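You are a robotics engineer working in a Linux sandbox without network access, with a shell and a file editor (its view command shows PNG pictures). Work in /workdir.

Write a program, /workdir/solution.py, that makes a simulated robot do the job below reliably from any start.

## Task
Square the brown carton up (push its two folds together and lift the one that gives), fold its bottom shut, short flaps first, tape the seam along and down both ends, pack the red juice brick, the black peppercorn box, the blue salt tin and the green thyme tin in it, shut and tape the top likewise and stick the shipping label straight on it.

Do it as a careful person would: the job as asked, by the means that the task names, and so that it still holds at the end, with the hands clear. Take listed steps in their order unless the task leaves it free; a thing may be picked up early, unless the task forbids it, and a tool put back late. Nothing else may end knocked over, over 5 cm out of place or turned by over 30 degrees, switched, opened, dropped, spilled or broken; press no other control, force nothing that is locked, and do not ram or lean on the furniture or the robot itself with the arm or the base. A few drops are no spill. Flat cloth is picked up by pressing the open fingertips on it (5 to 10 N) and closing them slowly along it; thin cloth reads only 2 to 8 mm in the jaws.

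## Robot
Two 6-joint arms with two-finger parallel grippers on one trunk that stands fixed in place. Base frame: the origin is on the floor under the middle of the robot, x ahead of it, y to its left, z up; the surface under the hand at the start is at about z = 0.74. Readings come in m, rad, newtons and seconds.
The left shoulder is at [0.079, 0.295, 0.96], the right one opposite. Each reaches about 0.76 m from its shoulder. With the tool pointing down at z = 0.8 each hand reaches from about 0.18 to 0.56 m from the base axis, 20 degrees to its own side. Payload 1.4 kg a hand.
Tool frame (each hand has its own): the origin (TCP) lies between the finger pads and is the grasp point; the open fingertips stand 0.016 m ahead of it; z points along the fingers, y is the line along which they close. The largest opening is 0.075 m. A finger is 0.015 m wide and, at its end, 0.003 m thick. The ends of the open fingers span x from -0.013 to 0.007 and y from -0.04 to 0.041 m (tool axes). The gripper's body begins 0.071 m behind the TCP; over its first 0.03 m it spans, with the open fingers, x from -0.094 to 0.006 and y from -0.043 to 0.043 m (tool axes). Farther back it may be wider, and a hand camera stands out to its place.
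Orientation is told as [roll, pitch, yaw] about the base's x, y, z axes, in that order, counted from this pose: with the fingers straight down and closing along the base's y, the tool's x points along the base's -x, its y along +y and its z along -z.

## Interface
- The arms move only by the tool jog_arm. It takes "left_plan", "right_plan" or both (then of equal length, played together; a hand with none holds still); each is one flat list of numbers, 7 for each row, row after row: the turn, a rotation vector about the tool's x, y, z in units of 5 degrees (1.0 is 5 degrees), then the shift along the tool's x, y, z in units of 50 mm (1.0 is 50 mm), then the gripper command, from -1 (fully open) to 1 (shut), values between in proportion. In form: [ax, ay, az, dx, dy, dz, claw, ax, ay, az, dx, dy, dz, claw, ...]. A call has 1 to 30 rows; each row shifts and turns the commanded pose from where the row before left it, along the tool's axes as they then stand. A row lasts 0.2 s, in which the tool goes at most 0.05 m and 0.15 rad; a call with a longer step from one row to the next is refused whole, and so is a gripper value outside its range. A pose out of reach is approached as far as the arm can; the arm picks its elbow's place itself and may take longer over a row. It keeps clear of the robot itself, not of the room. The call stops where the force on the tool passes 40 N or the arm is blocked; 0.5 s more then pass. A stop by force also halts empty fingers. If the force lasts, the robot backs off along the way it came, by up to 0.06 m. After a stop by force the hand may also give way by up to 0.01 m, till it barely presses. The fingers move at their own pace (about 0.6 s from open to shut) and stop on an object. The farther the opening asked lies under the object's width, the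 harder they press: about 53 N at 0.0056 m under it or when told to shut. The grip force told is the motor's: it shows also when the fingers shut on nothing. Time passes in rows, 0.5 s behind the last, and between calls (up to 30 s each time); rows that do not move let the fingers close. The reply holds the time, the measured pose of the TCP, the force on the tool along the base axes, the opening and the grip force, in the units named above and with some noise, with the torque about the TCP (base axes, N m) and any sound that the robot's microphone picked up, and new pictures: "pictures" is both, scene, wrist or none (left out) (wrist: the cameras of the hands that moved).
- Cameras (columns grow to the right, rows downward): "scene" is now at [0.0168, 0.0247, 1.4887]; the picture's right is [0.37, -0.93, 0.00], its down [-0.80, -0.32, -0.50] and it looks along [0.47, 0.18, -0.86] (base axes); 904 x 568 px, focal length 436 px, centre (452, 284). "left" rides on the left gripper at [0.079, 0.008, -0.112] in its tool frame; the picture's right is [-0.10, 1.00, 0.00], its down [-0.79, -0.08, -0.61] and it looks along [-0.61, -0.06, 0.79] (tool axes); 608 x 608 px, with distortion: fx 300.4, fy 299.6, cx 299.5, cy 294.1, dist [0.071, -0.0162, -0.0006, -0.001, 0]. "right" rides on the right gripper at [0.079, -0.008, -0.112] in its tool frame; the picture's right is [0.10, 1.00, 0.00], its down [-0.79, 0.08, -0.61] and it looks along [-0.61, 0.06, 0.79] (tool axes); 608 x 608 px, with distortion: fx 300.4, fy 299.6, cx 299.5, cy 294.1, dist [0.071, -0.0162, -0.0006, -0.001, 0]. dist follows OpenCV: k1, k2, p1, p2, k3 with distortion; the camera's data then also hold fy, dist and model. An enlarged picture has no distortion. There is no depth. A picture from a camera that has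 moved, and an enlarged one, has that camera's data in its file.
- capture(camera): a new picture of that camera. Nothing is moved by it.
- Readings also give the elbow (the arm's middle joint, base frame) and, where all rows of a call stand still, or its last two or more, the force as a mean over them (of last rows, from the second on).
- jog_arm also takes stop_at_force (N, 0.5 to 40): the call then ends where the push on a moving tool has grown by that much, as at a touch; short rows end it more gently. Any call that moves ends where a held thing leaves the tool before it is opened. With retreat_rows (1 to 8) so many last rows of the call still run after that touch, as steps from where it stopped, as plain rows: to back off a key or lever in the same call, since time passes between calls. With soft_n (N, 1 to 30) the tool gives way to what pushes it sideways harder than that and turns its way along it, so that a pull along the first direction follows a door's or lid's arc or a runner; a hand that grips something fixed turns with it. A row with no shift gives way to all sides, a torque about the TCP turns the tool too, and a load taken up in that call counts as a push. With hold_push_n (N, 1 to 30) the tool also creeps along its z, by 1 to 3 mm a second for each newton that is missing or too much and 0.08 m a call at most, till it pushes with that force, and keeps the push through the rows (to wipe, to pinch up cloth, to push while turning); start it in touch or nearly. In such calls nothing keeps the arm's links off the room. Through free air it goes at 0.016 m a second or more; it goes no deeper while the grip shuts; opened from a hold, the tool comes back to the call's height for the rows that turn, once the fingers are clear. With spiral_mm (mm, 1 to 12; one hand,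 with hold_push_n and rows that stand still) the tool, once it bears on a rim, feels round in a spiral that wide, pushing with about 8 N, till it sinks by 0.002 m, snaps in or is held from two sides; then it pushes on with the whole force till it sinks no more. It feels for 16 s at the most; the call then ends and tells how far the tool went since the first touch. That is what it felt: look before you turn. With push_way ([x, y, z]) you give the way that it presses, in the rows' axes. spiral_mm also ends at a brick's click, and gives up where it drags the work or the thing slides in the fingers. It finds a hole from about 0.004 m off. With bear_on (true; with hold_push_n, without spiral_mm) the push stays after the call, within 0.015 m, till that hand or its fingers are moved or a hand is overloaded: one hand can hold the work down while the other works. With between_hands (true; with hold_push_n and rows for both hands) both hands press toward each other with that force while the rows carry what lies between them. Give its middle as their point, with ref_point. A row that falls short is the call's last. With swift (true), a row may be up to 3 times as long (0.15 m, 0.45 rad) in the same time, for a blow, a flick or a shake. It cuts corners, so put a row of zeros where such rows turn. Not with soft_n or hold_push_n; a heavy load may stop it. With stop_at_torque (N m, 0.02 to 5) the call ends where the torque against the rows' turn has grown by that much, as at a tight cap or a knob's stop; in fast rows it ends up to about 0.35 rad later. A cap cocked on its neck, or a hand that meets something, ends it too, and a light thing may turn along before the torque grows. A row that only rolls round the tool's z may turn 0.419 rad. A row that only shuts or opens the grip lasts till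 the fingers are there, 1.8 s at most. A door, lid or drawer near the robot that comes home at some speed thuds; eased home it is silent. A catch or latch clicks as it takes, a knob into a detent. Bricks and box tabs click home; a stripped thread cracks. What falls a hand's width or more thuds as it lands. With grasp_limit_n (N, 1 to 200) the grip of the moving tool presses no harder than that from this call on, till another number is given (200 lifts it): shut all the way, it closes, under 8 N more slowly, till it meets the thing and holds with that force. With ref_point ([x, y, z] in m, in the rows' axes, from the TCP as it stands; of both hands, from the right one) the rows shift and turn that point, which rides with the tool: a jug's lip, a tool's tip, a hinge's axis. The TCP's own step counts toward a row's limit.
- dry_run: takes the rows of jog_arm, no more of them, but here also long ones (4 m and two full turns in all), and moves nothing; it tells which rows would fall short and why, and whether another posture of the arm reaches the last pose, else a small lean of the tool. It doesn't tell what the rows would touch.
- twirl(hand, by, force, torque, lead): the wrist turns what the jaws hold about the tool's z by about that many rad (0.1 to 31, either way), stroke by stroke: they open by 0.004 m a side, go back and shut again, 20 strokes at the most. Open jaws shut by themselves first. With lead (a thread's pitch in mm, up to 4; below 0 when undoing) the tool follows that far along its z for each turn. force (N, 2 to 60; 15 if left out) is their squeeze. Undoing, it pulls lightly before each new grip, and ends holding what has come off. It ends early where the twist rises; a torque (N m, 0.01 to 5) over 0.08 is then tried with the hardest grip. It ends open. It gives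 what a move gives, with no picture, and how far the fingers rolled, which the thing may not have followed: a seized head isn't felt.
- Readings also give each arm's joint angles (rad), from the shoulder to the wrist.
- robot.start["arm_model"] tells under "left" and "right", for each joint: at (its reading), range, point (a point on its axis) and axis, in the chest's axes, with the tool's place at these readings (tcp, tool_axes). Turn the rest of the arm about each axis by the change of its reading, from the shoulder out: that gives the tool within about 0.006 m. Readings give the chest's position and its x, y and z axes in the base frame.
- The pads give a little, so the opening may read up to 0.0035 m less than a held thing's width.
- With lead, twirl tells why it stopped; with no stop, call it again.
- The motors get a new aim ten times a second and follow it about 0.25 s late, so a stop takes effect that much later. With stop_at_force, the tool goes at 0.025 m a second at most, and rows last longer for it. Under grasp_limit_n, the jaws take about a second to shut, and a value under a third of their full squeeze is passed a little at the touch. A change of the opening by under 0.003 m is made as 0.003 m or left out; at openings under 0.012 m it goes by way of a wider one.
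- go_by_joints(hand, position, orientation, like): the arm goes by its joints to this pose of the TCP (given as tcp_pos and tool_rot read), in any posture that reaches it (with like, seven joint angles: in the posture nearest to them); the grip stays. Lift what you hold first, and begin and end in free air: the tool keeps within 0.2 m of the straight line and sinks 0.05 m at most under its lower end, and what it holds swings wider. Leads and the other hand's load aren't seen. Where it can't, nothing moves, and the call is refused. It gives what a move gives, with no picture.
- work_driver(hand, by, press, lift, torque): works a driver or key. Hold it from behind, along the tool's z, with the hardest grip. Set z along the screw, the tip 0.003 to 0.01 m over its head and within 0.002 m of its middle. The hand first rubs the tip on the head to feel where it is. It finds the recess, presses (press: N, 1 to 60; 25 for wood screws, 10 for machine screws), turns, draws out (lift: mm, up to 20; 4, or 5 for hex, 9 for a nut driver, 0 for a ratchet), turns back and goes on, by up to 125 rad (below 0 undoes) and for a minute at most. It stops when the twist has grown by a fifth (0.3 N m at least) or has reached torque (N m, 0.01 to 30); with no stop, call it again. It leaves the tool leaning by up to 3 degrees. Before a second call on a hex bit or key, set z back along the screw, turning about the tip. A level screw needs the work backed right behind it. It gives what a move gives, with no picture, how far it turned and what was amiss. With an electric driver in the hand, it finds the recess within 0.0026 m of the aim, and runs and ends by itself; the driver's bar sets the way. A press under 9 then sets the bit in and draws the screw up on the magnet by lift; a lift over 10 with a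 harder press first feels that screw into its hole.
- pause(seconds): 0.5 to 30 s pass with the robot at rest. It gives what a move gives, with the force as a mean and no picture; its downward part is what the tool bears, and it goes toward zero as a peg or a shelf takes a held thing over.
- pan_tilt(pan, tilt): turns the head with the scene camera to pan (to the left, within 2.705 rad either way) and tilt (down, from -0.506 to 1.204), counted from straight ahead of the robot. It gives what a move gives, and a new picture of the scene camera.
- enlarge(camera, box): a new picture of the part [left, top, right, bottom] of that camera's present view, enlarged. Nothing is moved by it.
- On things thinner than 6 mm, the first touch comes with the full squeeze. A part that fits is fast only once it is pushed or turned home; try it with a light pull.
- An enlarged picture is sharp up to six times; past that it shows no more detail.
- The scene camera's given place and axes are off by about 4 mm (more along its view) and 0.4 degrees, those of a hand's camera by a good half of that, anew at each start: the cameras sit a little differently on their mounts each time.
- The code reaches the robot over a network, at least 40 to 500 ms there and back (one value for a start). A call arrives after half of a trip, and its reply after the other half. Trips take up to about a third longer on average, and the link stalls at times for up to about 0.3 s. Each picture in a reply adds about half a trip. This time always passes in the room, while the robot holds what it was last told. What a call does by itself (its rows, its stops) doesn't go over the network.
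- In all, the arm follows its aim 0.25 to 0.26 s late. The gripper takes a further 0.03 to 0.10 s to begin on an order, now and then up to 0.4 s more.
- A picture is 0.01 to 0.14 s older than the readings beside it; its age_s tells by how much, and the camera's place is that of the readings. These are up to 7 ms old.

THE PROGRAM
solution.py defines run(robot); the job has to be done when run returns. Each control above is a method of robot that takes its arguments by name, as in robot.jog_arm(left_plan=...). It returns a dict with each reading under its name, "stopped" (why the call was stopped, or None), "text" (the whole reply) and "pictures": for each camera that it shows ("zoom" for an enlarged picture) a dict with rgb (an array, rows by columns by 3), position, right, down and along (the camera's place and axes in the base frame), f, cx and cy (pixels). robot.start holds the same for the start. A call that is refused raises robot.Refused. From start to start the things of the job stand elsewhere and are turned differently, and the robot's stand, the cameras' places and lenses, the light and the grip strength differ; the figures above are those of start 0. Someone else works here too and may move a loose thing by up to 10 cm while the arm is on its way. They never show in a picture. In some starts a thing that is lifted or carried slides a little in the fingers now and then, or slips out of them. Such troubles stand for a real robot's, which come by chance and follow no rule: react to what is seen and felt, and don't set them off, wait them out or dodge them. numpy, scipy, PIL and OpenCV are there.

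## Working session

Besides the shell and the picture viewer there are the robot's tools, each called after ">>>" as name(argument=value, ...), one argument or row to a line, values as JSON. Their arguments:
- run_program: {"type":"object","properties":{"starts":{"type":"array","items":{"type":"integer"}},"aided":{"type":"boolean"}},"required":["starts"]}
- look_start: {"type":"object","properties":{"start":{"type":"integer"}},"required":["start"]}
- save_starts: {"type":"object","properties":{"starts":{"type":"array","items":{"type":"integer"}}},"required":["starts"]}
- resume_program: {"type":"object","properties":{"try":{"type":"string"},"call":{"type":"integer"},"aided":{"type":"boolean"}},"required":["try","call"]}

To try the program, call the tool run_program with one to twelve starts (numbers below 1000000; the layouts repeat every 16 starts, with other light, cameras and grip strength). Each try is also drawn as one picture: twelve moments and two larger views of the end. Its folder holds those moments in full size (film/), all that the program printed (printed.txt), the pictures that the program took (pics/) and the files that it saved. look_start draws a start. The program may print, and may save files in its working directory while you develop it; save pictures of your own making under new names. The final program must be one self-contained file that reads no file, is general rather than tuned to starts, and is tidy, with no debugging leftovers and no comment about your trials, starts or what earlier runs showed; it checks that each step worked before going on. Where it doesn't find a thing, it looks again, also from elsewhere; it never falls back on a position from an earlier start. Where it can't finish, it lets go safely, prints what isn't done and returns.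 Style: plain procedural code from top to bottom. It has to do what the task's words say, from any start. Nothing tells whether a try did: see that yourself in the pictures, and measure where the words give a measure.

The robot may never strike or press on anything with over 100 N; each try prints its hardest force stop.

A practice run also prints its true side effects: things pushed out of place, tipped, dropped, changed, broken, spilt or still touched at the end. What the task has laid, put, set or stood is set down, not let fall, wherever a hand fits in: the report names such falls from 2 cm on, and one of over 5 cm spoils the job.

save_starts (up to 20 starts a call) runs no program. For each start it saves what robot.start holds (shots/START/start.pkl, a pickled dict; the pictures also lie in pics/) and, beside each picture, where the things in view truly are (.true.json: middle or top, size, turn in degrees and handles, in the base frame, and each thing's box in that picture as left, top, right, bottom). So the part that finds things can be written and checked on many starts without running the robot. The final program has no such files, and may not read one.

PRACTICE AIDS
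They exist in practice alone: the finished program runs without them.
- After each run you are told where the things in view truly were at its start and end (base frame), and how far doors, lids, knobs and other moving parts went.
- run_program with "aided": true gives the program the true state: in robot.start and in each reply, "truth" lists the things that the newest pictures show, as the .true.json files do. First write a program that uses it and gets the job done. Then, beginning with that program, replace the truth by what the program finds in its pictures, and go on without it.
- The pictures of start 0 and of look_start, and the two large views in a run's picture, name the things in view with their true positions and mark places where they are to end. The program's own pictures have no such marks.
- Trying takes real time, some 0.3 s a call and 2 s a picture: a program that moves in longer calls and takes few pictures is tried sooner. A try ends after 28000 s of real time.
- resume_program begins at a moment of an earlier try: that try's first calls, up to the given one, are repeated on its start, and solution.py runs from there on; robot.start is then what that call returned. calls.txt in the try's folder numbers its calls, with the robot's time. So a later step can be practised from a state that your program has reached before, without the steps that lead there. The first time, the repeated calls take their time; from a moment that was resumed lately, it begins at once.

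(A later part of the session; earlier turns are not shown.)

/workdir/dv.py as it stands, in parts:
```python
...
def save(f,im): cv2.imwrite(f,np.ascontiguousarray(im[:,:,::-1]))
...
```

```bash
cd /workdir; for s in 343 346 341; do echo == $s; awk '$1>95 && $1<400 {printf "%s:%s%s ", $1, int($2), ($4=="jog_arm"?"":"["$4"]")}' runs/124_start$s/calls.txt; echo; done; grep -l "passed its limit" runs/12[0-3]*/log.txt | head -20; grep -h -B6 "passed its limit" runs/12[0-3]*/log.txt | cut -c1-170 | head -80
```

```text
== 343
96:179[enlarge] 97:183 98:184[capture] 99:187 100:194[enlarge] 101:197 102:198[capture] 103:201 104:206 105:206[capture] 106:208 107:209 108:211 109:212 110:213 111:216 112:218 113:223 114:225 115:226 116:227 117:228 118:230 119:231 120:236 121:237[enlarge] 122:253 123:253[capture] 124:255 125:256 126:258 127:259 128:260 129:262 130:264 131:266 132:268 133:270 134:271 135:272 136:274 137:276 138:279 139:279[enlarge] 140:280[enlarge] 141:281[capture] 142:288 143:292 144:293 145:294 146:296 147:297 148:298 149:304 150:306 151:309 152:312 153:313[enlarge] 154:314[capture] 155:319 156:320 157:321 158:324 159:327 160:329 161:330 162:331 163:333 164:334 165:335 166:336 167:338 168:339 169:340 170:341 171:343 172:344 173:345 174:346 175:348 176:349 177:350 178:351 179:353 180:354 181:356 182:358 183:359 184:361 185:363 186:368 187:371 188:373 189:374 190:376 191:378 192:379 193:380 194:383 195:385 196:386 197:387 198:388 199:390 200:391 201:392 202:393 203:395 204:396 205:397 206:399 207:400 208:401 209:404 210:407 211:409 212:414 213:416 214:418 215:419[go_by_joints] 216:420[go_by_joints] 217:421 218:423 219:425 220:426 221:430 222:431[go_by_joints] 223:435 224:436[go_by_joints] 225:436[enlarge] 226:439[capture] 227:446 228:448 229:449 230:450 231:452 232:453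 233:454 234:456 235:457 236:458 237:460 238:464 239:464[enlarge] 240:465[capture] 241:470 242:472 243:473 244:474 245:476 246:477 247:478 248:479 249:480 250:482 251:483 252:487 253:488[enlarge] 254:489[capture] 255:493 256:495 257:496 258:497 259:499 260:501 261:503 262:504 263:509 264:511 265:512 266:513 267:516 268:518 269:519 270:520 271:521 272:522 273:524 274:525 275:527 276:528 277:529 278:532 279:535 280:536 281:542 282:544 283:545 284:547 285:548 286:550 287:551 288:552 289:554 290:555 291:556 292:558 293:562 294:563 295:565 296:566 297:592[pause] 298:595 299:598 300:599 301:601 302:604 303:605[enlarge] 304:607[capture] 305:641 306:643 307:644 308:646 309:647 310:652 311:653 312:654 313:655 314:657 315:659 316:661 317:662[enlarge] 318:663[capture] 319:667 320:669 321:670 322:671 323:672 324:674 325:676 326:677 327:679 328:681 329:683 330:685 331:687 332:690 333:693 334:693[enlarge] 335:695[capture] 336:699 337:700 338:701 339:703 340:704 341:706 342:708 343:709 344:711 345:713 346:714 347:716 348:719 349:720 350:724 351:724[enlarge] 352:725[capture] 353:730 354:734 355:736 356:737 357:738 358:740 359:742 360:743 361:744 362:745 363:746 364:749 365:753 366:755 367:756 368:757 369:759 370:761 371:763 372:765 373:767 374:769 375:771 376:772 377:774 378:776 379:778 380:780 381:781[go_by_joints] 382:782 383:784 384:785 385:787 386:788 387:790 388:792 389:795 390:803 391:804[go_by_joints] 392:809 393:809[enlarge] 394:810[capture] 395:815 396:817 397:818 398:819 399:820 
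== 346
96:151 97:152 98:153 99:154 100:156 101:158 102:160 103:161 104:162 105:163 106:164 107:165 108:167 109:169 110:169[enlarge] 111:172 112:172[capture] 113:174 114:174[enlarge] 115:175[capture] 116:189 117:192 118:193 119:194 120:195 121:196 122:198 123:202 124:203 125:204 126:205 127:207 128:211 129:213 130:213[enlarge] 131:214[capture] 132:219 133:220 134:221 135:223 136:226 137:227 138:228 139:229 140:231 141:232 142:232 143:233 144:234 145:235 146:236 147:237 148:238 149:239 150:240 151:241 152:242 153:243 154:244 155:245 156:246 157:247 158:248 159:249 160:250 161:252 162:253 163:255 164:257 165:259 166:260 167:262 168:263 169:264 170:265 171:267 172:269 173:270 174:271 175:272 176:273 177:274 178:275 179:276 180:277 181:278 182:279 183:280 184:281 185:282 186:284 187:287 188:288 189:293 190:295 191:296[go_by_joints] 192:297[go_by_joints] 193:298 194:299 195:300 196:302 197:305 198:306[go_by_joints] 199:309 200:309[go_by_joints] 201:310[enlarge] 202:312[capture] 203:326 204:328 205:329 206:330 207:331 208:332 209:333 210:334 211:335 212:336 213:338 214:341 215:341[enlarge] 216:342[capture] 217:346 218:347 219:348 220:349 221:350 222:352 223:354 224:355 225:359 226:361 227:361 228:362 229:365 230:366 231:367 232:368 233:369 234:370 235:371 236:372 237:373 238:374 239:375 240:377 241:379 242:381 243:386 244:388 245:388 246:390 247:391 248:392 249:393 250:394 251:395 252:396 253:397 254:399 255:402 256:403 257:404 258:406 259:431[pause] 260:433 261:436 262:438 263:439 264:442 265:442[enlarge] 266:445[capture] 267:479 268:481 269:482 270:483 271:484 272:488 273:489 274:490 275:491 276:492 277:493 278:496 279:496[enlarge] 280:500[capture] 281:503 282:504 283:505 284:506 285:507 286:509 287:510 288:511 289:512 290:514 291:515 292:517 293:520 294:521 295:524 296:524[enlarge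] 297:528[capture] 298:531 299:533 300:534 301:534 302:536 303:537 304:539 305:540 306:541 307:543 308:545 309:546 310:549 311:551 312:554 313:554[enlarge] 314:555[capture] 315:558 316:562 317:563 318:564 319:565 320:566 321:567 322:569 323:570 324:571 325:571 326:573 327:578 328:579 329:580 330:581 331:582 332:584 333:585 334:587 335:588 336:590 337:591 338:593 339:595 340:596 341:598 342:600 343:600 344:602 345:603 346:604 347:605 348:607 349:610 350:620 351:622 352:626 353:626[enlarge] 354:627[capture] 355:632 356:633 357:634 358:635 359:636 360:640 361:641 362:642 363:643 364:645 365:646 366:648 367:649 368:651 369:652 370:654 371:657 372:661 373:662 374:663 375:665 376:666 377:667 378:669 379:670 380:673 381:683 382:685 383:685[enlarge] 384:686[capture] 385:691 386:693 387:693 388:694 389:695 390:697 391:697 392:698 393:699 394:700 395:702 396:707 397:707[enlarge] 398:708[capture] 399:708[enlarge] 
== 341
96:184 97:186 98:187 99:188 100:191 101:193 102:199 103:200 104:202 105:203 106:204 107:206 108:208 109:211 110:212[enlarge] 111:212[enlarge] 112:217 113:217[capture] 114:219 115:220 116:222 117:223 118:224 119:227 120:229 121:231 122:233 123:234 124:235 125:237 126:238 127:240 128:243 129:244[enlarge] 130:259 131:260[capture] 132:262 133:263 134:265 135:266 136:267 137:268 138:271 139:273 140:275 141:277 142:278 143:279 144:281 145:283 146:286 147:286[enlarge] 148:289 149:290[capture] 150:292 151:293[enlarge] 152:293[capture] 153:302 154:306 155:307 156:309 157:310 158:312 159:313 160:318 161:319 162:321 163:323 164:327 165:330 166:330[enlarge] 167:331[capture] 168:337 169:338 170:340 171:342 172:346 173:347 174:348 175:350 176:352 177:353 178:354 179:356 180:357 181:358 182:359 183:360 184:362 185:363 186:365 187:366 188:367 189:369 190:370 191:371 192:373 193:374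 194:376 195:377 196:378 197:380 198:382 199:385 200:387 201:389 202:390 203:392 204:394 205:395 206:396 207:399 208:401 209:403 210:404 211:405 212:407 213:408 214:409 215:411 216:412 217:413 218:414 219:416 220:417 221:419 222:421 223:424 224:426 225:433 226:435 227:437 228:438 229:439 230:441 231:442 232:444 233:445 234:447 235:448 236:450 237:454 238:455 239:457 240:458 241:484[pause] 242:487 243:490 244:491 245:493 246:496 247:497[enlarge] 248:500[capture] 249:534 250:536 251:537 252:538 253:539 254:544 255:545 256:546 257:548 258:549 259:551 260:554 261:554[enlarge] 262:555[capture] 263:559 264:561 265:562 266:563 267:565 268:567 269:568 270:570 271:572 272:573 273:575 274:577 275:580 276:583 277:586 278:586[enlarge] 279:588[capture] 280:591 281:593 282:594 283:595 284:597 285:599 286:600 287:602 288:604 289:606 290:608 291:609 292:612 293:614 294:617 295:618[enlarge] 296:619[capture] 297:623 298:626 299:628 300:629 301:631 302:632 303:634 304:635 305:637 306:638 307:639 308:641 309:645 310:646 311:648 312:649 313:650 314:653 315:655 316:657 317:659 318:661 319:663 320:664 321:666 322:668 323:670 324:673 325:674[go_by_joints] 326:675 327:676 328:678 329:680 330:681 331:683 332:685 333:688 334:695 335:696[go_by_joints] 336:701 337:701[enlarge] 338:703[capture] 339:707 340:708 341:710 342:711 343:712 344:717 345:718 346:719 347:721 348:722 349:724 350:726 351:728 352:730 353:731 354:733 355:737 356:742 357:743 358:744 359:746 360:748 361:749 362:751 363:752 364:754 365:757 366:762 367:765 368:766[enlarge] 369:767[capture] 370:771 371:773 372:774 373:775 374:777 375:779 376:780 377:781 378:782 379:784 380:786 381:789 382:790[enlarge] 383:791[capture] 384:793 385:794 386:795[enlarge] 387:796[capture] 388:797[enlarge] 389:800 390:801[capture] 391:804 392:809 393:809[capture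] 394:811 395:813 396:814 397:816 398:817 399:819 
runs/120_start194/log.txt
runs/120_start197/log.txt
runs/122_start249/log.txt
runs/123_start295/log.txt
runs/123_start296/log.txt
runs/123_start306/log.txt
runs/123_start312/log.txt
#1075 t=1901.0 l p=[ 0.5984 -0.169   0.8209] F=[ 5.  -4.8 -3.7] o=0.0296
  at label 1.00 [ 0.671 -0.21   0.815] -30 err [-2  0  0] 0.3
#1077 t=1903.2 l p=[ 0.6295 -0.1902  0.8186] F=[ 5.8 -5.7 -3.5] o=0.0298
#1078 t=1904.2 l p=[ 0.6298 -0.1903  0.8183] F=[ 8.9 -8.1 -5.2] o=0.0298
#1079 t=1905.2 l p=[ 0.6299 -0.1903  0.8185] F=[ 8.8 -7.8 -5.1] o=0.0298
#1080 t=1906.4 l p=[ 0.6265 -0.1885  0.8102] F=[10.3 -9.1 -5.3] o=0.0094
#1081 t=1908.2 l p=[ 0.6184 -0.1855  0.8269] F=[-31.6  32.7  26.4] o=0.0000 stopped in row 6 (left hand): the force on the tool passed its limit at 40 N (the readings are
!! stopped in row 6 (left hand): the force on the tool passed its limit at 40 N (the readings are from after the stop); the commanded pose is now the measured one (array(
   ft [-3.9, 3.8, 1.2] [0.2, 0.6, 0.4]
TROUBLE stopped in row 6 (left hand): the force on the tool passed its limit at 40 N (the readings are from after the stop); the commanded pose is now the measured one
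--
#220 t=333.6 l p=[ 0.3804 -0.159   0.7416] F=[ -0.1   0.5 -13.5] o=0.0000 | r p=[ 0.4464 -0.2116  0.9276] F=[ 0.1  0.4 -2.8] o=0.0026
   T back ([0.484, -0.08, 0.742], -80.0, 0) bbf:-86 lw:55 rw:55
       l [-0.11  -0.069  0.002] [ -0.    0.5 -13.5] r [-0.051 -0.129  0.188] [ 0.1  0.4 -2.8]
#221 t=336.0 l p=[ 0.3833 -0.1589  0.7463] F=[ 0.2 -0.1 -0.5] o=0.0000
#222 t=337.7 l p=[ 0.3219 -0.1543  0.8016] F=[-0.6 -0.1  1.8] o=0.0000
#223 t=343.4 l p=[0.4046 0.0579 0.8135] F=[ 0.1 -1.2 -0.5] o=0.0000
#224 t=345.1 l p=[0.4049 0.0441 0.7786] F=[  2.5 -16.  -12.1] o=0.0000 stopped in row 6 (left hand): the force on the tool passed its limit at 40 N (the readings are from
!! stopped in row 6 (left hand): the force on the tool passed its limit at 40 N (the readings are from after the stop); the commanded pose is now the measured one (array(
   ft [1.5, 0.1, -1.3] [-0.2, 0.9, -1.3]
TROUBLE stopped in row 6 (left hand): the force on the tool passed its limit at 40 N (the readings are from after the stop); the commanded pose is now the measured one
--
#493 t=863.8 l p=[0.3749 0.0457 0.7392] F=[ 1.6 -4.7 -2.3] o=0.0000 | r p=[ 0.3899 -0.0682  0.9532] F=[  0.5   2.7 -17.5] o=0.0025
#494 t=865.6 l p=[0.3652 0.0865 0.8155] F=[-1.5  4.6  4. ] o=0.0000
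#495 t=869.9 l p=[0.235  0.3518 1.2085] F=[-1.3 -2.2  0.7] o=0.0000
#496 t=871.0 r p=[ 0.3803 -0.0421  0.9423] F=[  0.9   1.1 -13.5] o=0.0025
   T lead 116 0 ([0.44, -0.041, 0.742], -70.0, 0) bbf:-86 lw:112
       l [-0.061  0.449  0.469] [-1.9 -1.6  0.7] r [-0.056  0.029  0.202] [  1.2   0.7 -13.5]
#497 t=872.4 r p=[ 0.3763 -0.0231  0.9127] F=[ 0.5 -1.4 -7.7] o=0.0025 stopped in row 2 (right hand): the force on the tool passed its limit at 40 N (the readings are fro
!! stopped in row 2 (right hand): the force on the tool passed its limit at 40 N (the readings are from after the stop); the commanded pose is now the measured one (array
   ft [0.2, -0.7, -0.5] [1.0, 0.6, 0.9]
TROUBLE stopped in row 2 (right hand): the force on the tool passed its limit at 40 N (the readings are from after the stop); the commanded pose is now the measured one
--
  roller [0.095 0.001 0.008] [0.097 0.    0.008] 52 [-1.2 -2.  -6. ] [ 0.1 -0.7 -4.7] L [ 0.265 -0.305  0.281] ['heard: rip']
   T  ([0.381, -0.119, 0.869], -23.0, 90) bbf:90 fbf:90 lbf:90 lw:89 rbf:90
  chose right [] 0.012 {}
  chose left [0.07, 0, 20, 180, 180] 0.015 {}
  chose left [-0.01, -0.018, 20, 150, 180] 0.0042 {'reach': ((0.07), 0, [-0.7, 0.9, 0.5, 1.4, -0.0, 0.2]), 'arm': ((0.004), 1)}
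#413 t=695.1 l p=[ 0.4314 -0.0336  0.9658] F=[ 0.5 -0.9 -1.6] o=0.0504
#414 t=696.3 l p=[ 0.4305 -0.0346  0.9313] F=[ 1.9 -2.1 -2.2] o=0.0504 stopped in row 2 (left hand): the force on the tool passed its limit at 40 N (the readings are from
!! stopped in row 2 (left hand): the force on the tool passed its limit at 40 N (the readings are from after the stop); the commanded pose is now the measured one (array(
   ft [-7.4, 5.5, -3.2] [0.5, 0.0, -0.1]
TROUBLE stopped in row 2 (left hand): the force on the tool passed its limit at 40 N (the readings are from after the stop); the commanded pose is now the measured one
--
#1377 t=2268.1 r p=[ 0.3113 -0.444   0.778 ] F=[9.  9.5 2.2] o=0.0598
    lag [ 0.002 -0.005 -0.001] 1.06 -0.18
#1378 t=2269.7 r p=[ 0.3238 -0.4191  0.7724] F=[11.3 11.3  1.7] o=0.0598
    lag [ 0.012 -0.003  0.005] 1.06 -0.2
#1379 t=2270.5 r p=[ 0.3312 -0.4092  0.7791] F=[9.6 9.6 2.5] o=0.0598
    lag [-0.    -0.005 -0.002] 1.18 -0.23
#1380 t=2272.2 r p=[ 0.3389 -0.3928  0.7703] F=[15.  14.1 -0.4] o=0.0598 stopped in row 5 (right hand): the force on the tool passed its limit at 40 N (the readings are f
!! stopped in row 5 (right hand): the force on the tool passed its limit at 40 N (the readings are from after the stop); the commanded pose is now the measured one (array
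   ft [0.4, 0.4, -0.1] [-0.4, 0.0, -0.2]
TROUBLE stopped in row 5 (right hand): the force on the tool passed its limit at 40 N (the readings are from after the stop); the commanded pose is now the measured one
--
   T flap ([0.436, -0.108, 0.742], -80.0, 0) bbf:-39
       l [-0.017 -0.085  0.017] [  1.4  -1.  -13.1] r [-0.09  -0.191  0.066] [8.1 0.5 6.2]
#253 t=407.0 r p=[ 0.3748 -0.3121  0.8058] F=[10.4  2.6  4.9] o=0.0408
#254 t=407.9 r p=[ 0.3742 -0.3128  0.8061] F=[9.6 2.2 1.9] o=0.0405
   T flap ([0.436, -0.108, 0.742], -80.0, 0) bbf:-39
       l [-0.017 -0.085  0.017] [  1.4  -1.  -13.1] r [-0.092 -0.192  0.066] [9.9 0.6 1.9]
#255 t=409.7 r p=[ 0.3703 -0.3174  0.7811] F=[22.4  9.3 -8.9] o=0.0401 stopped in row 5 (left hand): the force on the tool passed its limit at 40 N (the readings are from
!! stopped in row 5 (left hand): the force on the tool passed its limit at 40 N (the readings are from after the stop); the commanded pose is now the measured one (array(
   ft [1.1, -1.4, 0.4] [1.6, -0.2, -5.0]
TROUBLE stopped in row 5 (left hand): the force on the tool passed its limit at 40 N (the readings are from after the stop); the commanded pose is now the measured one
--
#1168 t=1958.0 r p=[ 0.2981 -0.4249  0.777 ] F=[9.  9.1 2.7] o=0.0598
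    lag [ 0.002 -0.005  0.001] 1.06 -0.19
#1169 t=1959.5 r p=[ 0.312  -0.3991  0.7737] F=[11.8 11.3  1.3] o=0.0598
    lag [ 0.01  -0.003  0.004] 1.06 -0.21
#1170 t=1960.3 r p=[ 0.3186 -0.3905  0.7807] F=[9.9 9.8 1.8] o=0.0598
    lag [-0.001 -0.005 -0.003] 1.18 -0.24
#1171 t=1961.5 r p=[ 0.3191 -0.3856  0.7746] F=[ 22.8  20.1 -11.7] o=0.0598 stopped in row 4 (right hand): the force on the tool passed its limit at 40 N (the readings ar
!! stopped in row 4 (right hand): the force on the tool passed its limit at 40 N (the readings are from after the stop); the commanded pose is now the measured one (array
   ft [0.1, 0.6, -0.8] [0.1, -0.5, 0.5]
TROUBLE stopped in row 4 (right hand): the force on the tool passed its limit at 40 N (the readings are from after the stop); the commanded pose is now the measured one
```

```bash
cd /workdir; grep -n "chose\|opening spot\|==" runs/120_start197/log.txt | awk -F: '$1<420' | tail -16 | cut -c1-200; sed -n '/^#224 /,/^#240 /p' runs/120_start197/log.txt | cut -c1-230 | head -24; python - <<'E'
import glob
from PIL import Image,ImageDraw
def num(f): return int(f.split('/')[-1].split('_')[0])
im=Image.new('RGB',(1600,800))
for r,(s,lo) in enumerate((('346',(140,215)),('343',(165,240)))):
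    fs=sorted(glob.glob(f'runs/124_start{s}/pics/*.png'),key=num);fs=[f for f in fs if lo[0]<num(f)<lo[1]+20];print([f.split('/')[-1] for f in fs])
    sc=[f for f in fs if 'scene' in f][:2];z=[f for f in fs if 'zoom' in f][1:2]
    for c,f in enumerate(sc+z):
        p=Image.open(f);p=p.crop((250,80,650,380)) if 'scene' in f else p.crop((74,0,830,568));p=p.resize((533,400),Image.LANCZOS);ImageDraw.Draw(p).text((3,3),s+f.split('/')[-1],fill='yellow');im.paste(p,(c*533,r*400))
im.save('/tmp/g.png')
E
```

```text
351:  chose right [1, 75, 0, 1] -1.0211 {'reach': ((-0.21), 0, [1.3, 1.4, 2.0, -1.7, -1.3, -1.5]), 'table': ((-0.043), 1), 'self': ((-0.087), 10)}
352:  chose left [-1, 105, 0.025, 1] -0.0331 {'reach': ((0.06), 0, [-1.2, 1.4, 0.9, 1.5, 1.4, -1.3]), 'table': ((-0.018), 1), 'plate': ((-0.033), 10), 'self': ((-0.029), 10)}
353:  chose right [1, 45, 0.05, 1] -0.0057 {'plate': ((-0.005), 10), 'carton': ((-0.006), 1), 'self': ((-0.002), 10)}
354:  chose left [-1, 45, 0, 1] 0.012 {}
355:  chose right [1, 45, 0, 1] 0.012 {}
356:  chose left [1, 75, 0, 1] -1.0241 {'reach': ((-0.24), 0, [-1.2, 2.2, 0.2, -1.4, 1.3, -1.7]), 'table': ((-0.135), 10), 'self': ((-0.11), 10)}
357:  chose right [-1, 45, 0, -1] 0.012 {}
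374:  == measured 0.92 front wall err [-2.  0. -0.] K [ 0.47  -0.123  0.792] long axis 98.7 skew 40.2 [[0, 0, -50, 0], [0, 0, 0, 0]]
376:  chose right [1, 12, 102, 48] 0.015 {}
377:  chose left [-0.085, 26, -60, 90] 0.02 {}
378:  chose left [-0.108, -0.07, 42, -12, 90] 0.008 {}
379:  chose left [45, -75, -90, -0.06] 0.008 {}
380:  chose right [1, 12, 102, 48] 0.015 {}
381:  chose left [-0.085, 26, -60, 90] 0.02 {}
382:  chose left [-0.108, -0.07, 42, -12, 90] 0.008 {}
383:  chose left [45, -75, -90, -0.06] 0.008 {}
#224 t=345.1 l p=[0.4049 0.0441 0.7786] F=[  2.5 -16.  -12.1] o=0.0000 stopped in row 6 (left hand): the force on the tool passed its limit at 40 N (the readings are from after the stop); the commanded pose is now the measured one
!! stopped in row 6 (left hand): the force on the tool passed its limit at 40 N (the readings are from after the stop); the commanded pose is now the measured one (array([-0.29,  0.65,  1.86,  0.3 , -0.68, -0.54]), array([-0.36,  
   ft [1.5, 0.1, -1.3] [-0.2, 0.9, -1.3]
TROUBLE stopped in row 6 (left hand): the force on the tool passed its limit at 40 N (the readings are from after the stop); the commanded pose is now the measured one
sync left [ 0.  -0.1 -0.1] 345.9 t: 345.9
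left_tcp_pos: [0.4073, 0.053, 0.7853]
left_tool_rot: [-0.747, 0.018, 0.108]
left_ft_force: [-0.4, -0.5, -0.1]
left_moment: [0.01, -0.01, 0.02
sync right [-0.1  0.  -0. ] 346.7 t: 346.7
left_tcp_pos: [0.4072, 0.053, 0.7853]
left_tool_rot: [-0.747, 0.018, 0.108]
left_ft_force: [1.8, -0.9, -0.9]
left_moment: [-0.02, 0.02, -0.02
#227 t=347.7 l p=[0.405  0.0445 0.7785] F=[ 0.  -0.1 -0. ] o=0.0120
#228 t=349.0 r p=[ 0.4499 -0.2122  0.9271] F=[-0.1 -0.  -0. ] o=0.0145
  chose left [1, 0] 0.005 {}
#229 t=350.7 l p=[0.4004 0.0882 0.8128] F=[-0.4  1.8  2.2] o=0.0120
  chose right [1, 0] 0.005 {}
#230 t=352.1 r p=[ 0.4449 -0.2135  0.9851] F=[ 0.  -0.1  0.6] o=0.0145
#231 t=355.4 l p=[0.2245 0.3575 1.2385] F=[-0.1 -1.7  0.2] o=0.0120
sync left [-0.5  0.1 -0. ] 356.4 t: 356.4
left_tcp_pos: [0.2176, 0.35, 1.2353]
left_tool_rot: [-0.014, -1.147, 0.323]
['151_zoom.png', '152_scene.png', '228_zoom.png', '229_scene.png']
['179_zoom.png', '180_scene.png', '257_zoom.png', '258_scene.png']
```

View /tmp/g.png

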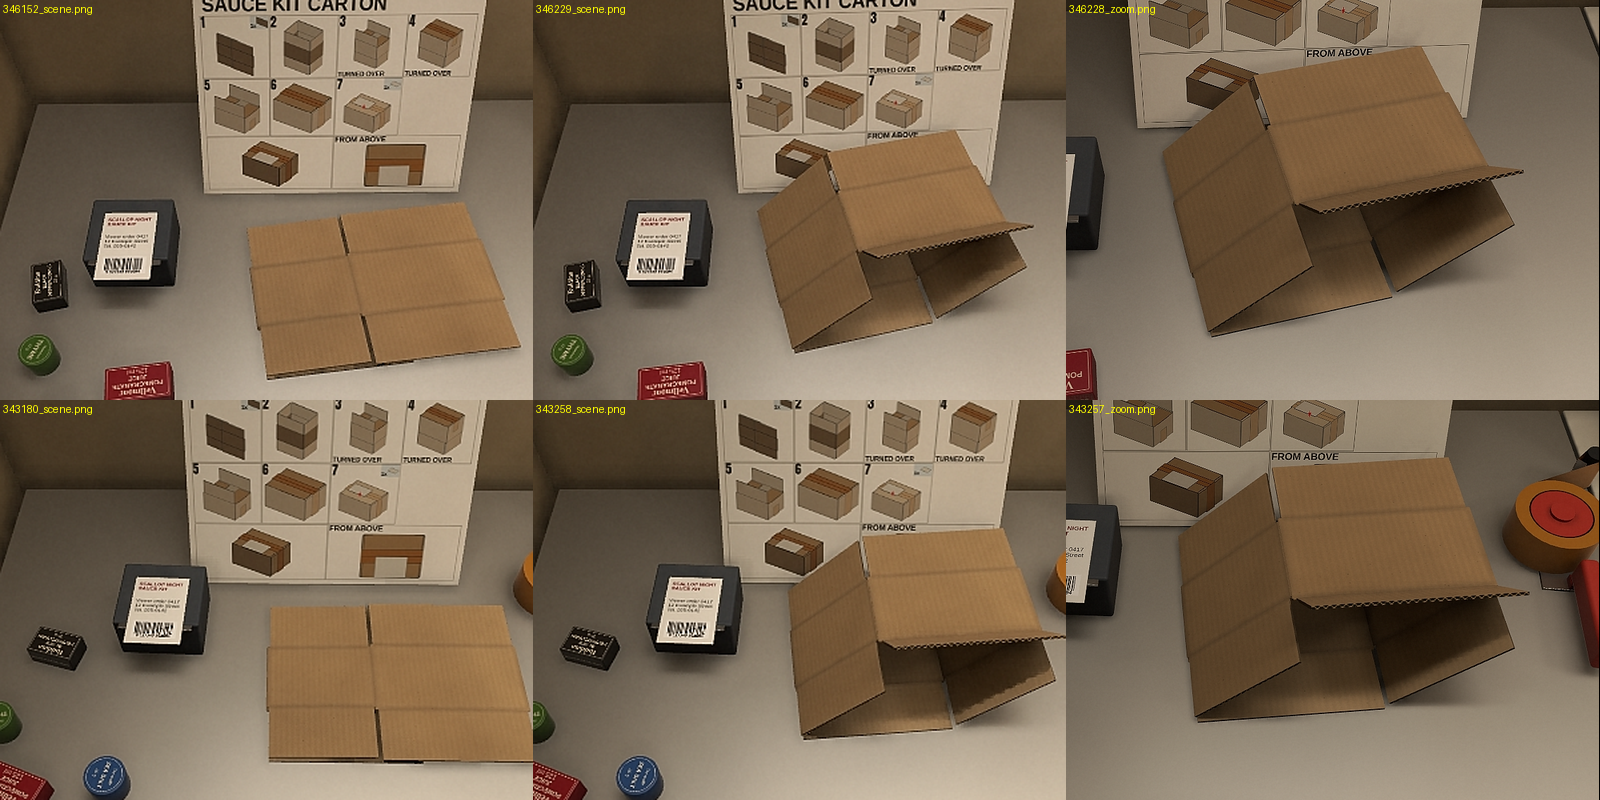

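```bash
cd /workdir; cmp solution.py old/final_124.py && echo same; diff -r src old/src_124 && echo src_same; cat src/i_room.py
```

```text
same
src_same
# ---- making room on a crowded table
def drawing_way(name, top, step):
    """The best way for the right hand's open fingertips to ride on this point of a thing's top, by this step."""
    out = heading(top - BASE['right']) / D; stops = (0, 0.04), (0, 0), (0.5, 0), (1, 0), (1, 0.04)
    options = ways(lambda lean, aside, camera: [tool(lean, out + aside, camera, top + part * step + up * Z) for part, up in stops], (0, 10, 20), (0, 40, -40), (180, 0))
    return pick('right', np.eye(4), options, 0.01, width=0.055, skip=[name])
def draw_along(name, top, step):
    """Press on a thing's top, and draw it along the table by this step."""
    (above, *way, off), _ = best(drawing_way(name, top, step))[0]
    travel('right', above, 0.055); servo('right', shifted(way[0], 0.012 * Z)); push('right', way[0], -8 * Z); push('right', way, 2 * unit(step) - 8 * Z, 0.04)
    for force in (3.5, 5, 6.5, 8):
        loc(way[-1], 'drawn')  # dev
        if dot(way[-1][:3, 3] - tip('right'), unit(step)) > 0.005: push('right', way[-1], force * unit(step) - 8 * Z, 0.04)
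    lift_off('right', way[-1], (off - way[-1])[:3, 3])
def free_gun():
    """If the gun lies too near the robot to be gripped, draw it away; it will be put back as near its place as the hand gets."""
    def reach(G): return max(gun_reach(grip, G) for grip in GRIPS)
    def draw_gun():
        now = S['at']['gun']; draw_along('gun', at(now @ ROLL[0], 0, 0, ROLL[1][2]), 0.06 * away); set_thing('gun', shifted(now, 0.05 * away))
    def drawn():
        park(); locate('gun')
        return reach(S['at']['gun']) > 0.3
    if reach(S['at']['gun']) > -0.3: return
    spots = [shifted(S['at']['gun'] @ frame(rz(turn * D), 0 * Z), 0.03 * level(a * D)) for turn in (0, 12, -12) for a in range(0, 360, 30)]
    S['home']['gun'] = max(spots, key=lambda G: reach(G) + reach(between(S['at']['gun'], G, 0.7))); away = unit((S['home']['gun'] - S['at']['gun'])[:3, 3]); persist(draw_gun, drawn)
def lane(G):
    """The room that the label's feeder takes up on its way between this frame and the one beside its own place."""
    home = S['home']['label']; x, y, _ = at(inv(home), G[:3, 3])
    return home @ offset(x, y / 2, 0) @ FEEDER[0], FEEDER[1] + abs(y) / 2 * Y
def slide_feeder(goal):
    """Push the label's feeder along one of its axes into this frame, a step at a time, and straighten it by degrees; pushing a little upward eases it."""
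    def rest(): return (goal - S['at']['label'])[:3, 3]
    course = max([*goal[:3, :2].T, *-goal[:3, :2].T], key=lambda axis: dot(axis, rest())); doubt = {'left': 0.25, 'right': 0}; stuck = 0
    for _ in range(20):
        way = dot(rest(), course); askew = heading((inv(goal) @ S['at']['label'])[:3, 0]); straight = abs(askew) < 15 * D
        if way < (0.01 if straight else -0.015): return
        turn = askew - np.clip(askew, -12 * D, 12 * D); axis = rz(turn) @ course; slant = np.clip(dot(rest(), np.cross(Z, course)) / 0.08, -0.27, 0.27)
        force = 11.5 * rz(np.clip(slant - turn, -0.27, 0.27)) @ axis + 3.5 * Z
        choices = [(axis, min(far, max(way, 0.01 + 0.01 * (not straight)) + min(0.007 * stuck, 0.014)), force, hand) for far in (0.05, 0.1, 0.15)[:1 + 2 * int(straight)] for hand in HANDS]
        how = best(search(lambda how: [shoving_way('label', *how)[1]], choices, [0.45 - 3 * far + doubt[hand] for _, far, _, hand in choices]))[0][0]
        if attempt(shove, 'label', *how): let_go()
        park(); locate('label'); stuck = (stuck + 1) * (dot(rest(), course) > way - 0.012); doubt[how[3]] += 0.15 * (stuck > 0)
    raise Failed("the label's feeder does not slide")
def move_items(names):
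    """Move these items out of the way, the easiest to grip first."""
    names = list(names)
    while names: attempt(move_item, names.pop(np.argmax([any_grasp(name, S['things'][name][0][0])[1] for name in names])), PACKING)
def clear_table():
    """Plan where the carton is to be opened, and move the items, the label's feeder and the gun that would be in the way."""
    free_gun(); things = dict(S['things']); home = S['at']['label']
    for name in ('gun', *ITEMS): del S['things'][name]
    def rate(G):
        set_thing('label', G); yield 1 if G is home else clearance([lane(G)], 'label') / 0.008
        yield search(opening_rating, *opening_spots())[1]
    shifts = [V(x, y * side, 0) for x, y in ((0, 0.044), (0.028, 0.3), (0.028, 0.35), (0.028, 0.4)) for side in (1, -1)]
    aside = search(rate, [home] + [home @ offset(*shift) for shift in shifts], np.r_[0, 0.35 + 1.4 * norm(np.array(shifts))])[0]
    set_thing('label', aside); goal = search(opening_rating, *opening_spots())[0]
    P('  feeder', np.round(at(inv(home), aside[:3, 3]), 3), 'opening', np.round(goal[:2, 3], 3), round(heading(goal[:3, 0]) / D))  # dev
    S['busy'] = [lane(aside), *panels(*raised(goal, 135)), *[(T @ SHEET[0], SHEET[1]) for T in sheet_path(sheet(), goal)[0]]]; set_thing('label', home); S['things'] = things
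    def in_the_way(name): return aside is not home and aloof(S['at'][name]) < 0
    names = [name for name in ITEMS if handy(name, S['things'][name][0][0]) < 0.5 or in_the_way(name)]
    ahead = at(inv(home), aside[:3, 3])[0]; pushing_room = [lane(aside)] * (aside is not home) + [box(home @ offset(-0.06, 0, -0.05), 0.12, 0, 0.05)] * int(ahead > 0.01)
    first = [name for name in names if any(box_gap(b, S['at'][name][:3, 3])[0] < 0.11 for b in pushing_room)]; move_items(first)
    for G in (home @ offset(ahead, 0, 0), aside) * (aside is not home): attempt(slide_feeder, G)
    del S['busy'][0]; move_items([name for name in names if name not in first]); move_items(filter(in_the_way, ITEMS)); clear_gun()
def make_way(goal):
    """Draw the shut carton to where the label's feeder can slide into this frame, and the label can be taken from there."""
    now = S['at']['label']; K, *shape = carton_state()
    def clear(): return min(box_gap(lane(now), at(T, CORNERS * half)).min() for T, half in S['things']['carton'])
    def rate(step):
        set_carton(shifted(K, step), *shape); yield min(clear() - 0.02, clearance(S['things']['carton']), inside(at(S['K'], CORNERS * V(0.1, 0.07, 0)))) / 0.025
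        yield drawing_way('carton', seam(K)[:3, 3], step)[1]
        yield best_label_grip()[1]
    def draw_carton(): draw_along('carton', seam(S['K'])[:3, 3], spot - S['K'][:3, 3]); set_carton(frame(S['K'][:3, :3], spot), *shape)
    steps = spread_over(np.eye(4), V(0.21, 0.21), 0.03); set_thing('label', goal); spot = K[:3, 3] + search(rate, steps, norm(steps))[0]; set_thing('label', now); set_carton(K, *shape)
    P('  spot', np.round(spot, 3))  # dev
    if norm(spot - K[:3, 3]) > 0.01: persist(draw_carton, lambda: measure() and norm(spot - S['K'][:3, 3]) < 0.02)
    locate('label')
def feeder_back():
    """Slide the label's feeder back if it is far from its place."""
    def away(): return norm((S['at']['label'] - S['home']['label'])[:3, 3]) > 0.048
    goal = S['home']['label'] @ offset(0.015, 0, 0)
    if away(): make_way(goal)
    for _ in range(3):
        if away(): attempt(slide_feeder, goal)
    if away(): raise Failed("the label's feeder is not back in its place")
```

```bash
cd /workdir; grep -n "def push_folds" -A75 src/*.py | cut -d- -f3- | head -130; ls src
```

```text
src/d_square.py:240:def push_folds(C, grip, above, stop, away):
    """Push the upper fold toward the lower one, against the left hand, and press it on over so far that the walls spring back to square."""
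    A = C[:3, :3]; travel('left', above, 0); servo('left', shifted(stop, 0.015 * Z)); push('left', stop, A @ V(0, -1, -5)); C = shifted(C, 0.006 * A[:, 1])
    for angle, force in ((72, 4), (88, 6), (102, 8)):
        way = unit(0.085 * Y - (back_flap(np.eye(4), angle) @ grip)[:3, 3] * V(0, 1, 1)); push('left', stop, A @ V(0, -0.5 * force, -5)); lead(C, grip, angle, force * way, way)
    play({'left': bear('left', stop, -A[:, 1]), 'right': bear('right', back_flap(C, 106) @ grip, A @ V(0, 2.2, -12))}, 0.08); go('left', shifted(stop, A @ V(0, 0.015, 0.015)), away)
    set_carton(*raised(C, 106)); park('left')
    for angle in (116, 126): lead(C, grip, angle, V(0, 1, -9), -Z)
    attempt(lead, C, grip, 133, V(0, 1, -9), -Z); feel_flap('right'); call('pause', seconds=25)
    play({'right': bear('right', [back_flap(C, angle) @ grip for angle in (126, 109, 92)], np.outer((-5, -3, -2), Z))}, 0.08)
    push('right', [back_flap(C, 90, angle) @ grip for angle in (66, 45)], -2 * Z); jaws('right', 0.03); go('right', back_flap(C, 90, 45) @ grip @ offset(0, 0, -0.045))
    set_carton(*raised(C, 92, 45))
def open_carton():
    """Pinch the back flap and turn it upright; lift the back wall by it, and push the two folds together."""
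    place_sheet(); C = start = sheet(); skew = S['skew'] / D; W, presses, pins, stops = [way for way, _ in best(*opening_ways(C))]; grip = inv(back_flap(C, 2, 42)) @ W[3]
    if flap_is_up():
        T = back_flap(C, skew, 42) @ grip; pinch_flap('right', T @ offset(0, 0, -0.045), T, 0.055)
    else: C = raise_flap(C, *W[:2], W[3], *presses); travel('left', shifted(pins[0], 0.1 * C[:3, 1] + 0.05 * Z), 0)
    loc(C, 'pinched')  # dev
    for angle in (58, 74, 88):
        T = back_flap(C, skew, angle) @ grip; push('right', T, -6 * Z, point=at(inv(T), at(C, 0, -0.2 + WIDTH * (1 - np.cos(skew * D)), 0)))
        loc(C, 'turn')  # dev
    feel_flap('right'); C = shifted(C, (tip('right') - T[:3, 3]) * V(1, 1, 0)); set_carton(*raised(C, skew))
    if skew < 50: C = lift_wall(C, grip, skew, *(C @ inv(start) @ pins[:2]))
    push_folds(C, grip, *(C @ inv(start) @ stops))
def squared():
    """Whether the carton is about square, whichever state a try has left it in."""
    guesses = [raised(sheet(), *state) for state in ((90, 45), (55, 45), (25, 45), (2, 45), (2, 20), (2, 0))]; set_carton(*min(guesses, key=lambda guess: abs(guess[1] - S['skew']) + abs(guess[2] - S['flaps']).max() / 10)); S['before'] = guesses
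    return measure(10, some_flaps(0, [2], 10)) and 81 * D < S['skew'] < 103 * D
def some_flaps(end, which, degrees): return turned(np.ones((2, 4)), end, {i: degrees if i in which else 3 for i in range(4)})
def square_up():
    measure(); persist(open_carton, squared, 4); S['busy'] = []
    for name in ITEMS:
        if handy(name, S['things'][name][0][0]) < 0.45: attempt(move_item, name, PACKING, 0.45)
a_arm.py
b_see.py
c_find.py
d_square.py
e_gun.py
f_fold.py
g_tape.py
h_pack.py
i_label.py
i_room.py
j_run.py
z_dev.py
```

```bash
cd /workdir; cat src/j_run.py; cat src/i_label.py; cat fdr3.py; timeout 300 python fdr3.py 2>&1 | tail -40
```

```text
# ---- the job
def work_rating(K):
    """How well the upper end can be folded and taped with the carton in this frame."""
    end = upper_end(K); left, right = sides(K, (0, 2)); flaps = turned(S['flaps'], end, {left: -47 * D, ends(K)[0]: -52 * D * end})
    creased = turned(flaps, end, {1: 48 * D, 3: 48 * D}); locked = turned(flaps, end, {1: 86 * D, 3: 86 * D, left: 44 * D})
    if end: yield clearance(panels(K, S['skew'], turned(flaps, end, {left: -85 * D}))) / 0.05
    yield from (way[1] for way in taping_ways(K, locked))
    yield from (way[1] + 0.3 for way in [*[crease_way('right', K, flaps, i) for i in (1, 3)], *locking_ways(K, creased), *long_flap_ways(K, locked, right)])
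    if end: yield from (way[1] + 0.5 for way in bending_ways(K, S['flaps'], left, -85))
def stand(end):
    """Stand the carton where the hands can work on it, with this end up."""
    spots = np.array(list(itertools.product(V(0.405, 0.42, 0.435) + 0.015 * end, np.arange(-0.085 + 0.02 * end, 0.06, 0.02), (160, 155, 165) + (-20, -25, -15) * end)))
    prices = 3 * norm(spots[:, :2] - V(0.42 + 0.015 * end, -0.045)) + np.abs(spots[:, 2] % 180 - 160) / 150 + 0.1 * end * (spots[:, 1] < -0.05)
    def rate(K):
        yield carton_path(S['K'], K)[1]
        yield from work_rating(K)
        yield max(way[1] for way in carry_ways(K, end)) + 0.1
    S['spot'] = make_room(rate, [standing(x, y, turn * D, end) for x, y, turn in spots], prices)[0]; bring(S['spot'])
def turn_over():
    def tipped():
        measure(1, 6); K = S['K']
        if K[2, 2] < -0.7 and not tape_shows(()): set_carton(resting(K @ frame(ry(np.pi), 0 * Z), S['skew'], S['flaps']), S['skew'], S['flaps']); measure(1, 6)
        return S['K'][2, 2] > -0.7
    persist(tip_over, tipped)
    mark('tipped')  # dev
    stand(1)
STEPS = [('finding the things', survey), ('making room', clear_table), ('squaring the carton up', square_up), ('standing it bottom up', lambda: stand(0)),
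         ('folding the bottom', shut_end), ('taping the bottom', tape_seam), ('turning the carton over', turn_over), ('packing', pack), ('folding the top', shut_end), ('taping the top', tape_seam),
         ('putting the gun back', lambda: move_gun(S['home']['gun'])), ('putting the feeder back', feeder_back), ('sticking the label on', stick_label)]
def run(robot):
    begin(robot)
    first = restore()  # dev
    for k, (name, step) in enumerate(STEPS):
        if k < first or k > LAST: continue  # dev
        S['step'] = k; P('BEGIN', name, S['n'], round(S['last']['t']))  # dev
        trouble = attempt(step)
        if trouble:
            undone = STEPS[k:k + 1] if name.startswith('putting') else STEPS[k:]
            let_go(); attempt(park); print('Not done, as %s: %s.' % (trouble, ', '.join(name for name, _ in undone)))
            P('FAILED', name, trouble)  # dev
            if undone[-1] is STEPS[-1]: return
        S['step'] = k + 1; mark('s%d' % (k + 1))  # dev
    P('DONE')  # dev
# ---- the label
def label_grip(lean, slant, camera, x, z):
    """A pose in the label's frame with the jaws on its near end, slanted to its length."""
    return tool(lean, slant, camera, 0.016 - LABEL[0] / 2 + x, 0, z)
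def label_spot():
    """The frame that the label is to have on the left half of the top."""
    return seam(S['K']) @ frame(rz(np.pi), -0.032 * Y)
def label_ways(slant, camera):
    """The left hand's ways to peel the label off and to lay it down, far end first."""
    free = LABEL[0] - 0.016; peel = (-0.045, 0), (0, 0), (-0.005, 0.03), (-0.03, 0.09)
    lay = [(free - np.sqrt(free ** 2 - min(z, 0.05) ** 2), z) for z in (0.075, 0.05, 0.035, 0.02, 0.006)] + [(-0.04, 0.015)]
    yield pick('left', S['at']['label'], ways(lambda lean: [label_grip(lean, slant, camera, *p) for p in peel], (70, 65, 60, 52)), 0.01, width=0.03, touch=['label'])
    yield pick('left', label_spot(), ways(lambda lean: [label_grip(lean, slant, camera, *p) for p in lay], (62, 56, 50)), 0.006, width=0, touch=['carton'])
def best_label_grip():
    grips = list(itertools.product(range(-45, 46, 5), (90, -90))); del S['things']['label'][2:]
    return search(lambda how: (r for _, r in label_ways(*how)), grips, [abs(slant) / 60 for slant, _ in grips])
def dabs(places, hands=HANDS):
    """The poses over and on these places of the label, for the best of these hands; and that hand."""
    options = ways(lambda lean, toward, camera: [tool(lean, toward, camera, x, y, z) for x, y in places for z in (0.025, 0)], (12, 5, 20), (90, 45, 0, 135, -45, -90), range(0, 360, 45))
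    way, _, hand = best(max([(*pick(hand, label_spot(), options, 0.015, width=0.03, touch=['carton']), hand) for hand in hands[::-1]], key=lambda rated: rated[1]))[0]
    return way.reshape(-1, 2, 4, 4), hand
def lay_label():
    """Peel the label off its feeder, lay it on the carton, and hold it there while the fingers let go."""
    locate('label'); slant, camera = best_label_grip()[0]; ((near, grip, *lift), _), ((above, *lay, off), _) = best(*label_ways(slant, camera))
    travel('left', near, 0.03); servo('left', near); was = S['at']['label']; pic = close_up(was[:3, 3], 0.1)
    if in_view('label', pic) and (not check('label', [pic], 0.012, 0.5) or norm((S['at']['label'] - was)[:3, 3]) > 0.006): raise Failed('the label is not where it was')
    del S['things']['label'][2:]
    for back in np.outer((0, -0.007, -0.014), was[:3, 0]):
        go('left', shifted(grip, back), speed=0.05); servo('left', shifted(grip, back), limit=5); jaws('left', 0)
        if opening('left') < 0.003: break
        jaws('left', 0.03)
    else: raise Failed('the jaws are on the feeder, not on the label')
    go('left', *[shifted(T, back) for T in lift], speed=0.06)
    lab('lifted')  # dev
    carry('left', np.eye(4), np.array([(x, 0, z, 0.03) for x in (-0.015, 0.015) for z in (0.04, 0.07)])); travel('left', above, speed=0.15); carry('left', None, None); servo('left', above)
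    lab('above')  # dev
    if check('label', [close_up(was[:3, 3], 0.1)]): raise Failed('the label has stayed on its feeder')
    R = axes(above[:3, 2], label_spot()[:3, :3] @ level((90 + slant) * D))[:, [2, 0, 1]] @ ry(5 * D) @ rz(-slant * D); held = frame(R, tip('left')) @ offset(LABEL[0] / 2 - 0.016, 0, 0)
    T, share = refine([close_up(held[:3, 3], 0.12)], 'white', KINDS['label'][3], held, 0.02, 0.5)
    P('  label held', round(share, 2), np.round(at(inv(held), T[:3, 3]), 3), round(heading((inv(held) @ T)[:3, 0]) / D, 1))  # dev
    if share > 0.6: *lay, off = held @ inv(T) @ np.array([*lay, off])
    go('left', *lay, speed=0.04); servo('left', lay[-1], limit=5); (over, hold), = dabs([(0.035, 0)], ['right'])[0]
    lab('laid')  # dev
    travel('right', over, 0.03); servo('right', shifted(hold, 0.012 * Z)); push('right', hold, -6 * Z)
    play({'left': bear('left', shifted(lay[-1], 0.004 * Z))}, widths={'left': 0.014}); go('left', off, speed=0.04); park('left'); lift_off('right', hold, 0.03 * Z)
    lab('free')  # dev
def label_lies():
    """Look whether the label lies straight on the top."""
    measure(); goal = label_spot(); T, share = refine([close_up(goal[:3, 3], 0.14)], 'white', KINDS['label'][3], goal, 0.02)
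    P('  label lies', round(share, 2), np.round(at(inv(goal), T[:3, 3]), 3), round(heading((inv(goal) @ T)[:3, 0]) / D, 1))  # dev
    return share > 0.5 and norm((T - goal)[:3, 0]) < 10 * D
def stick_label():
    if best_label_grip()[1] < -0.2: attempt(make_way, S['at']['label'])
    persist(lay_label, label_lies); spots, hand = dabs([(x, y) for x in (0.035, 0, -0.035) for y in (0.015, -0.015)]); travel(hand, spots[0][0], 0.03)
    for over, on in spots: go(hand, over); push(hand, on, -5 * Z); push(hand, over, 0 * Z)
    lab('dabbed')  # dev
    if not label_lies(): raise Failed('the label does not lie straight')
def lab(tag):  # dev
    T = label_spot(); t = truth().get('shipping label')
    P('   label', tag, t and (np.round(at(inv(T), t['centre']), 3), round(t['yaw'] + 90 - heading(T[:3, 0]) / D), t['tilt'], t['foot_top_z']), 'tip', np.round(at(inv(T), tip('left')), 3), np.round(felt('left'), 1), opening('left'))
import glob,json,sys,numpy as np,cv2,final as F
from PIL import Image
homes={'345':(0.495,-0.141,-45),'344':(0.495,-0.142,-45)}
def num(f): return int(f.split('/')[-1].split('_')[0])
def load(f):
    j=json.load(open(f));j['rgb']=np.array(Image.open(f[:-4]+'png').convert('RGB'));return F.picture(j)
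for s,(x,y,t) in homes.items():
    fs=sorted(glob.glob(f'runs/124_start{s}/pics/*_zoom.json'),key=num);H=F.frame(F.rz(t*F.DEG),(x,y,0.815));out=[]
    for f in fs:
        j=json.load(open(f))
        if not 1800<j['f']<2400: continue
        pic=load(f);ray=pic['T'][:3,:3]@np.linalg.solve(pic['M'],[452,284,1]);c=pic['T'][:3,3]+ray*(0.778-pic['T'][2,3])/ray[2];G=F.frame(H[:3,:3],(*c[:2],0.815))@F.offset(-0.0135,0,0)
        T,share=max((F.refine([pic],'white',F.KINDS['label'][3],G@F.offset(a,b,0),0.02) for a in (0,-0.03,0.03) for b in (-0.08,-0.04,0,0.04,0.08)),key=lambda r:r[1])
        if share>0.6:
            d=F.at(F.inv(H),T[:3,3]);out.append('%d:(%d,%d,%d°)'%(num(f),d[0]*1e3,d[1]*1e3,F.heading((F.inv(H)@T)[:3,0])/F.DEG))
    print(s,' '.join(out))
345 190:(25,-4,0°) 215:(28,-68,8°) 221:(28,-68,8°) 241:(34,-169,2°) 247:(34,-169,2°) 267:(37,-269,3°) 272:(37,-269,3°) 289:(43,-353,3°) 1204:(43,-353,3°) 1223:(42,-205,-3°) 1245:(42,-61,0°) 1264:(41,-2,1°) 1265:(41,-2,1°) 1289:(46,-2,1°)
344 260:(23,9,1°) 286:(28,-62,8°) 291:(28,-62,8°) 315:(35,-149,4°) 320:(35,-149,4°) 340:(40,-251,4°) 345:(40,-251,4°) 362:(50,-343,6°) 1224:(50,-343,6°) 1242:(47,-198,-2°) 1262:(49,-103,0°) 1267:(49,-103,0°) 1285:(48,11,2°) 1302:(20,11,0°) 1303:(20,11,0°) 1307:(21,11,0°)
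```

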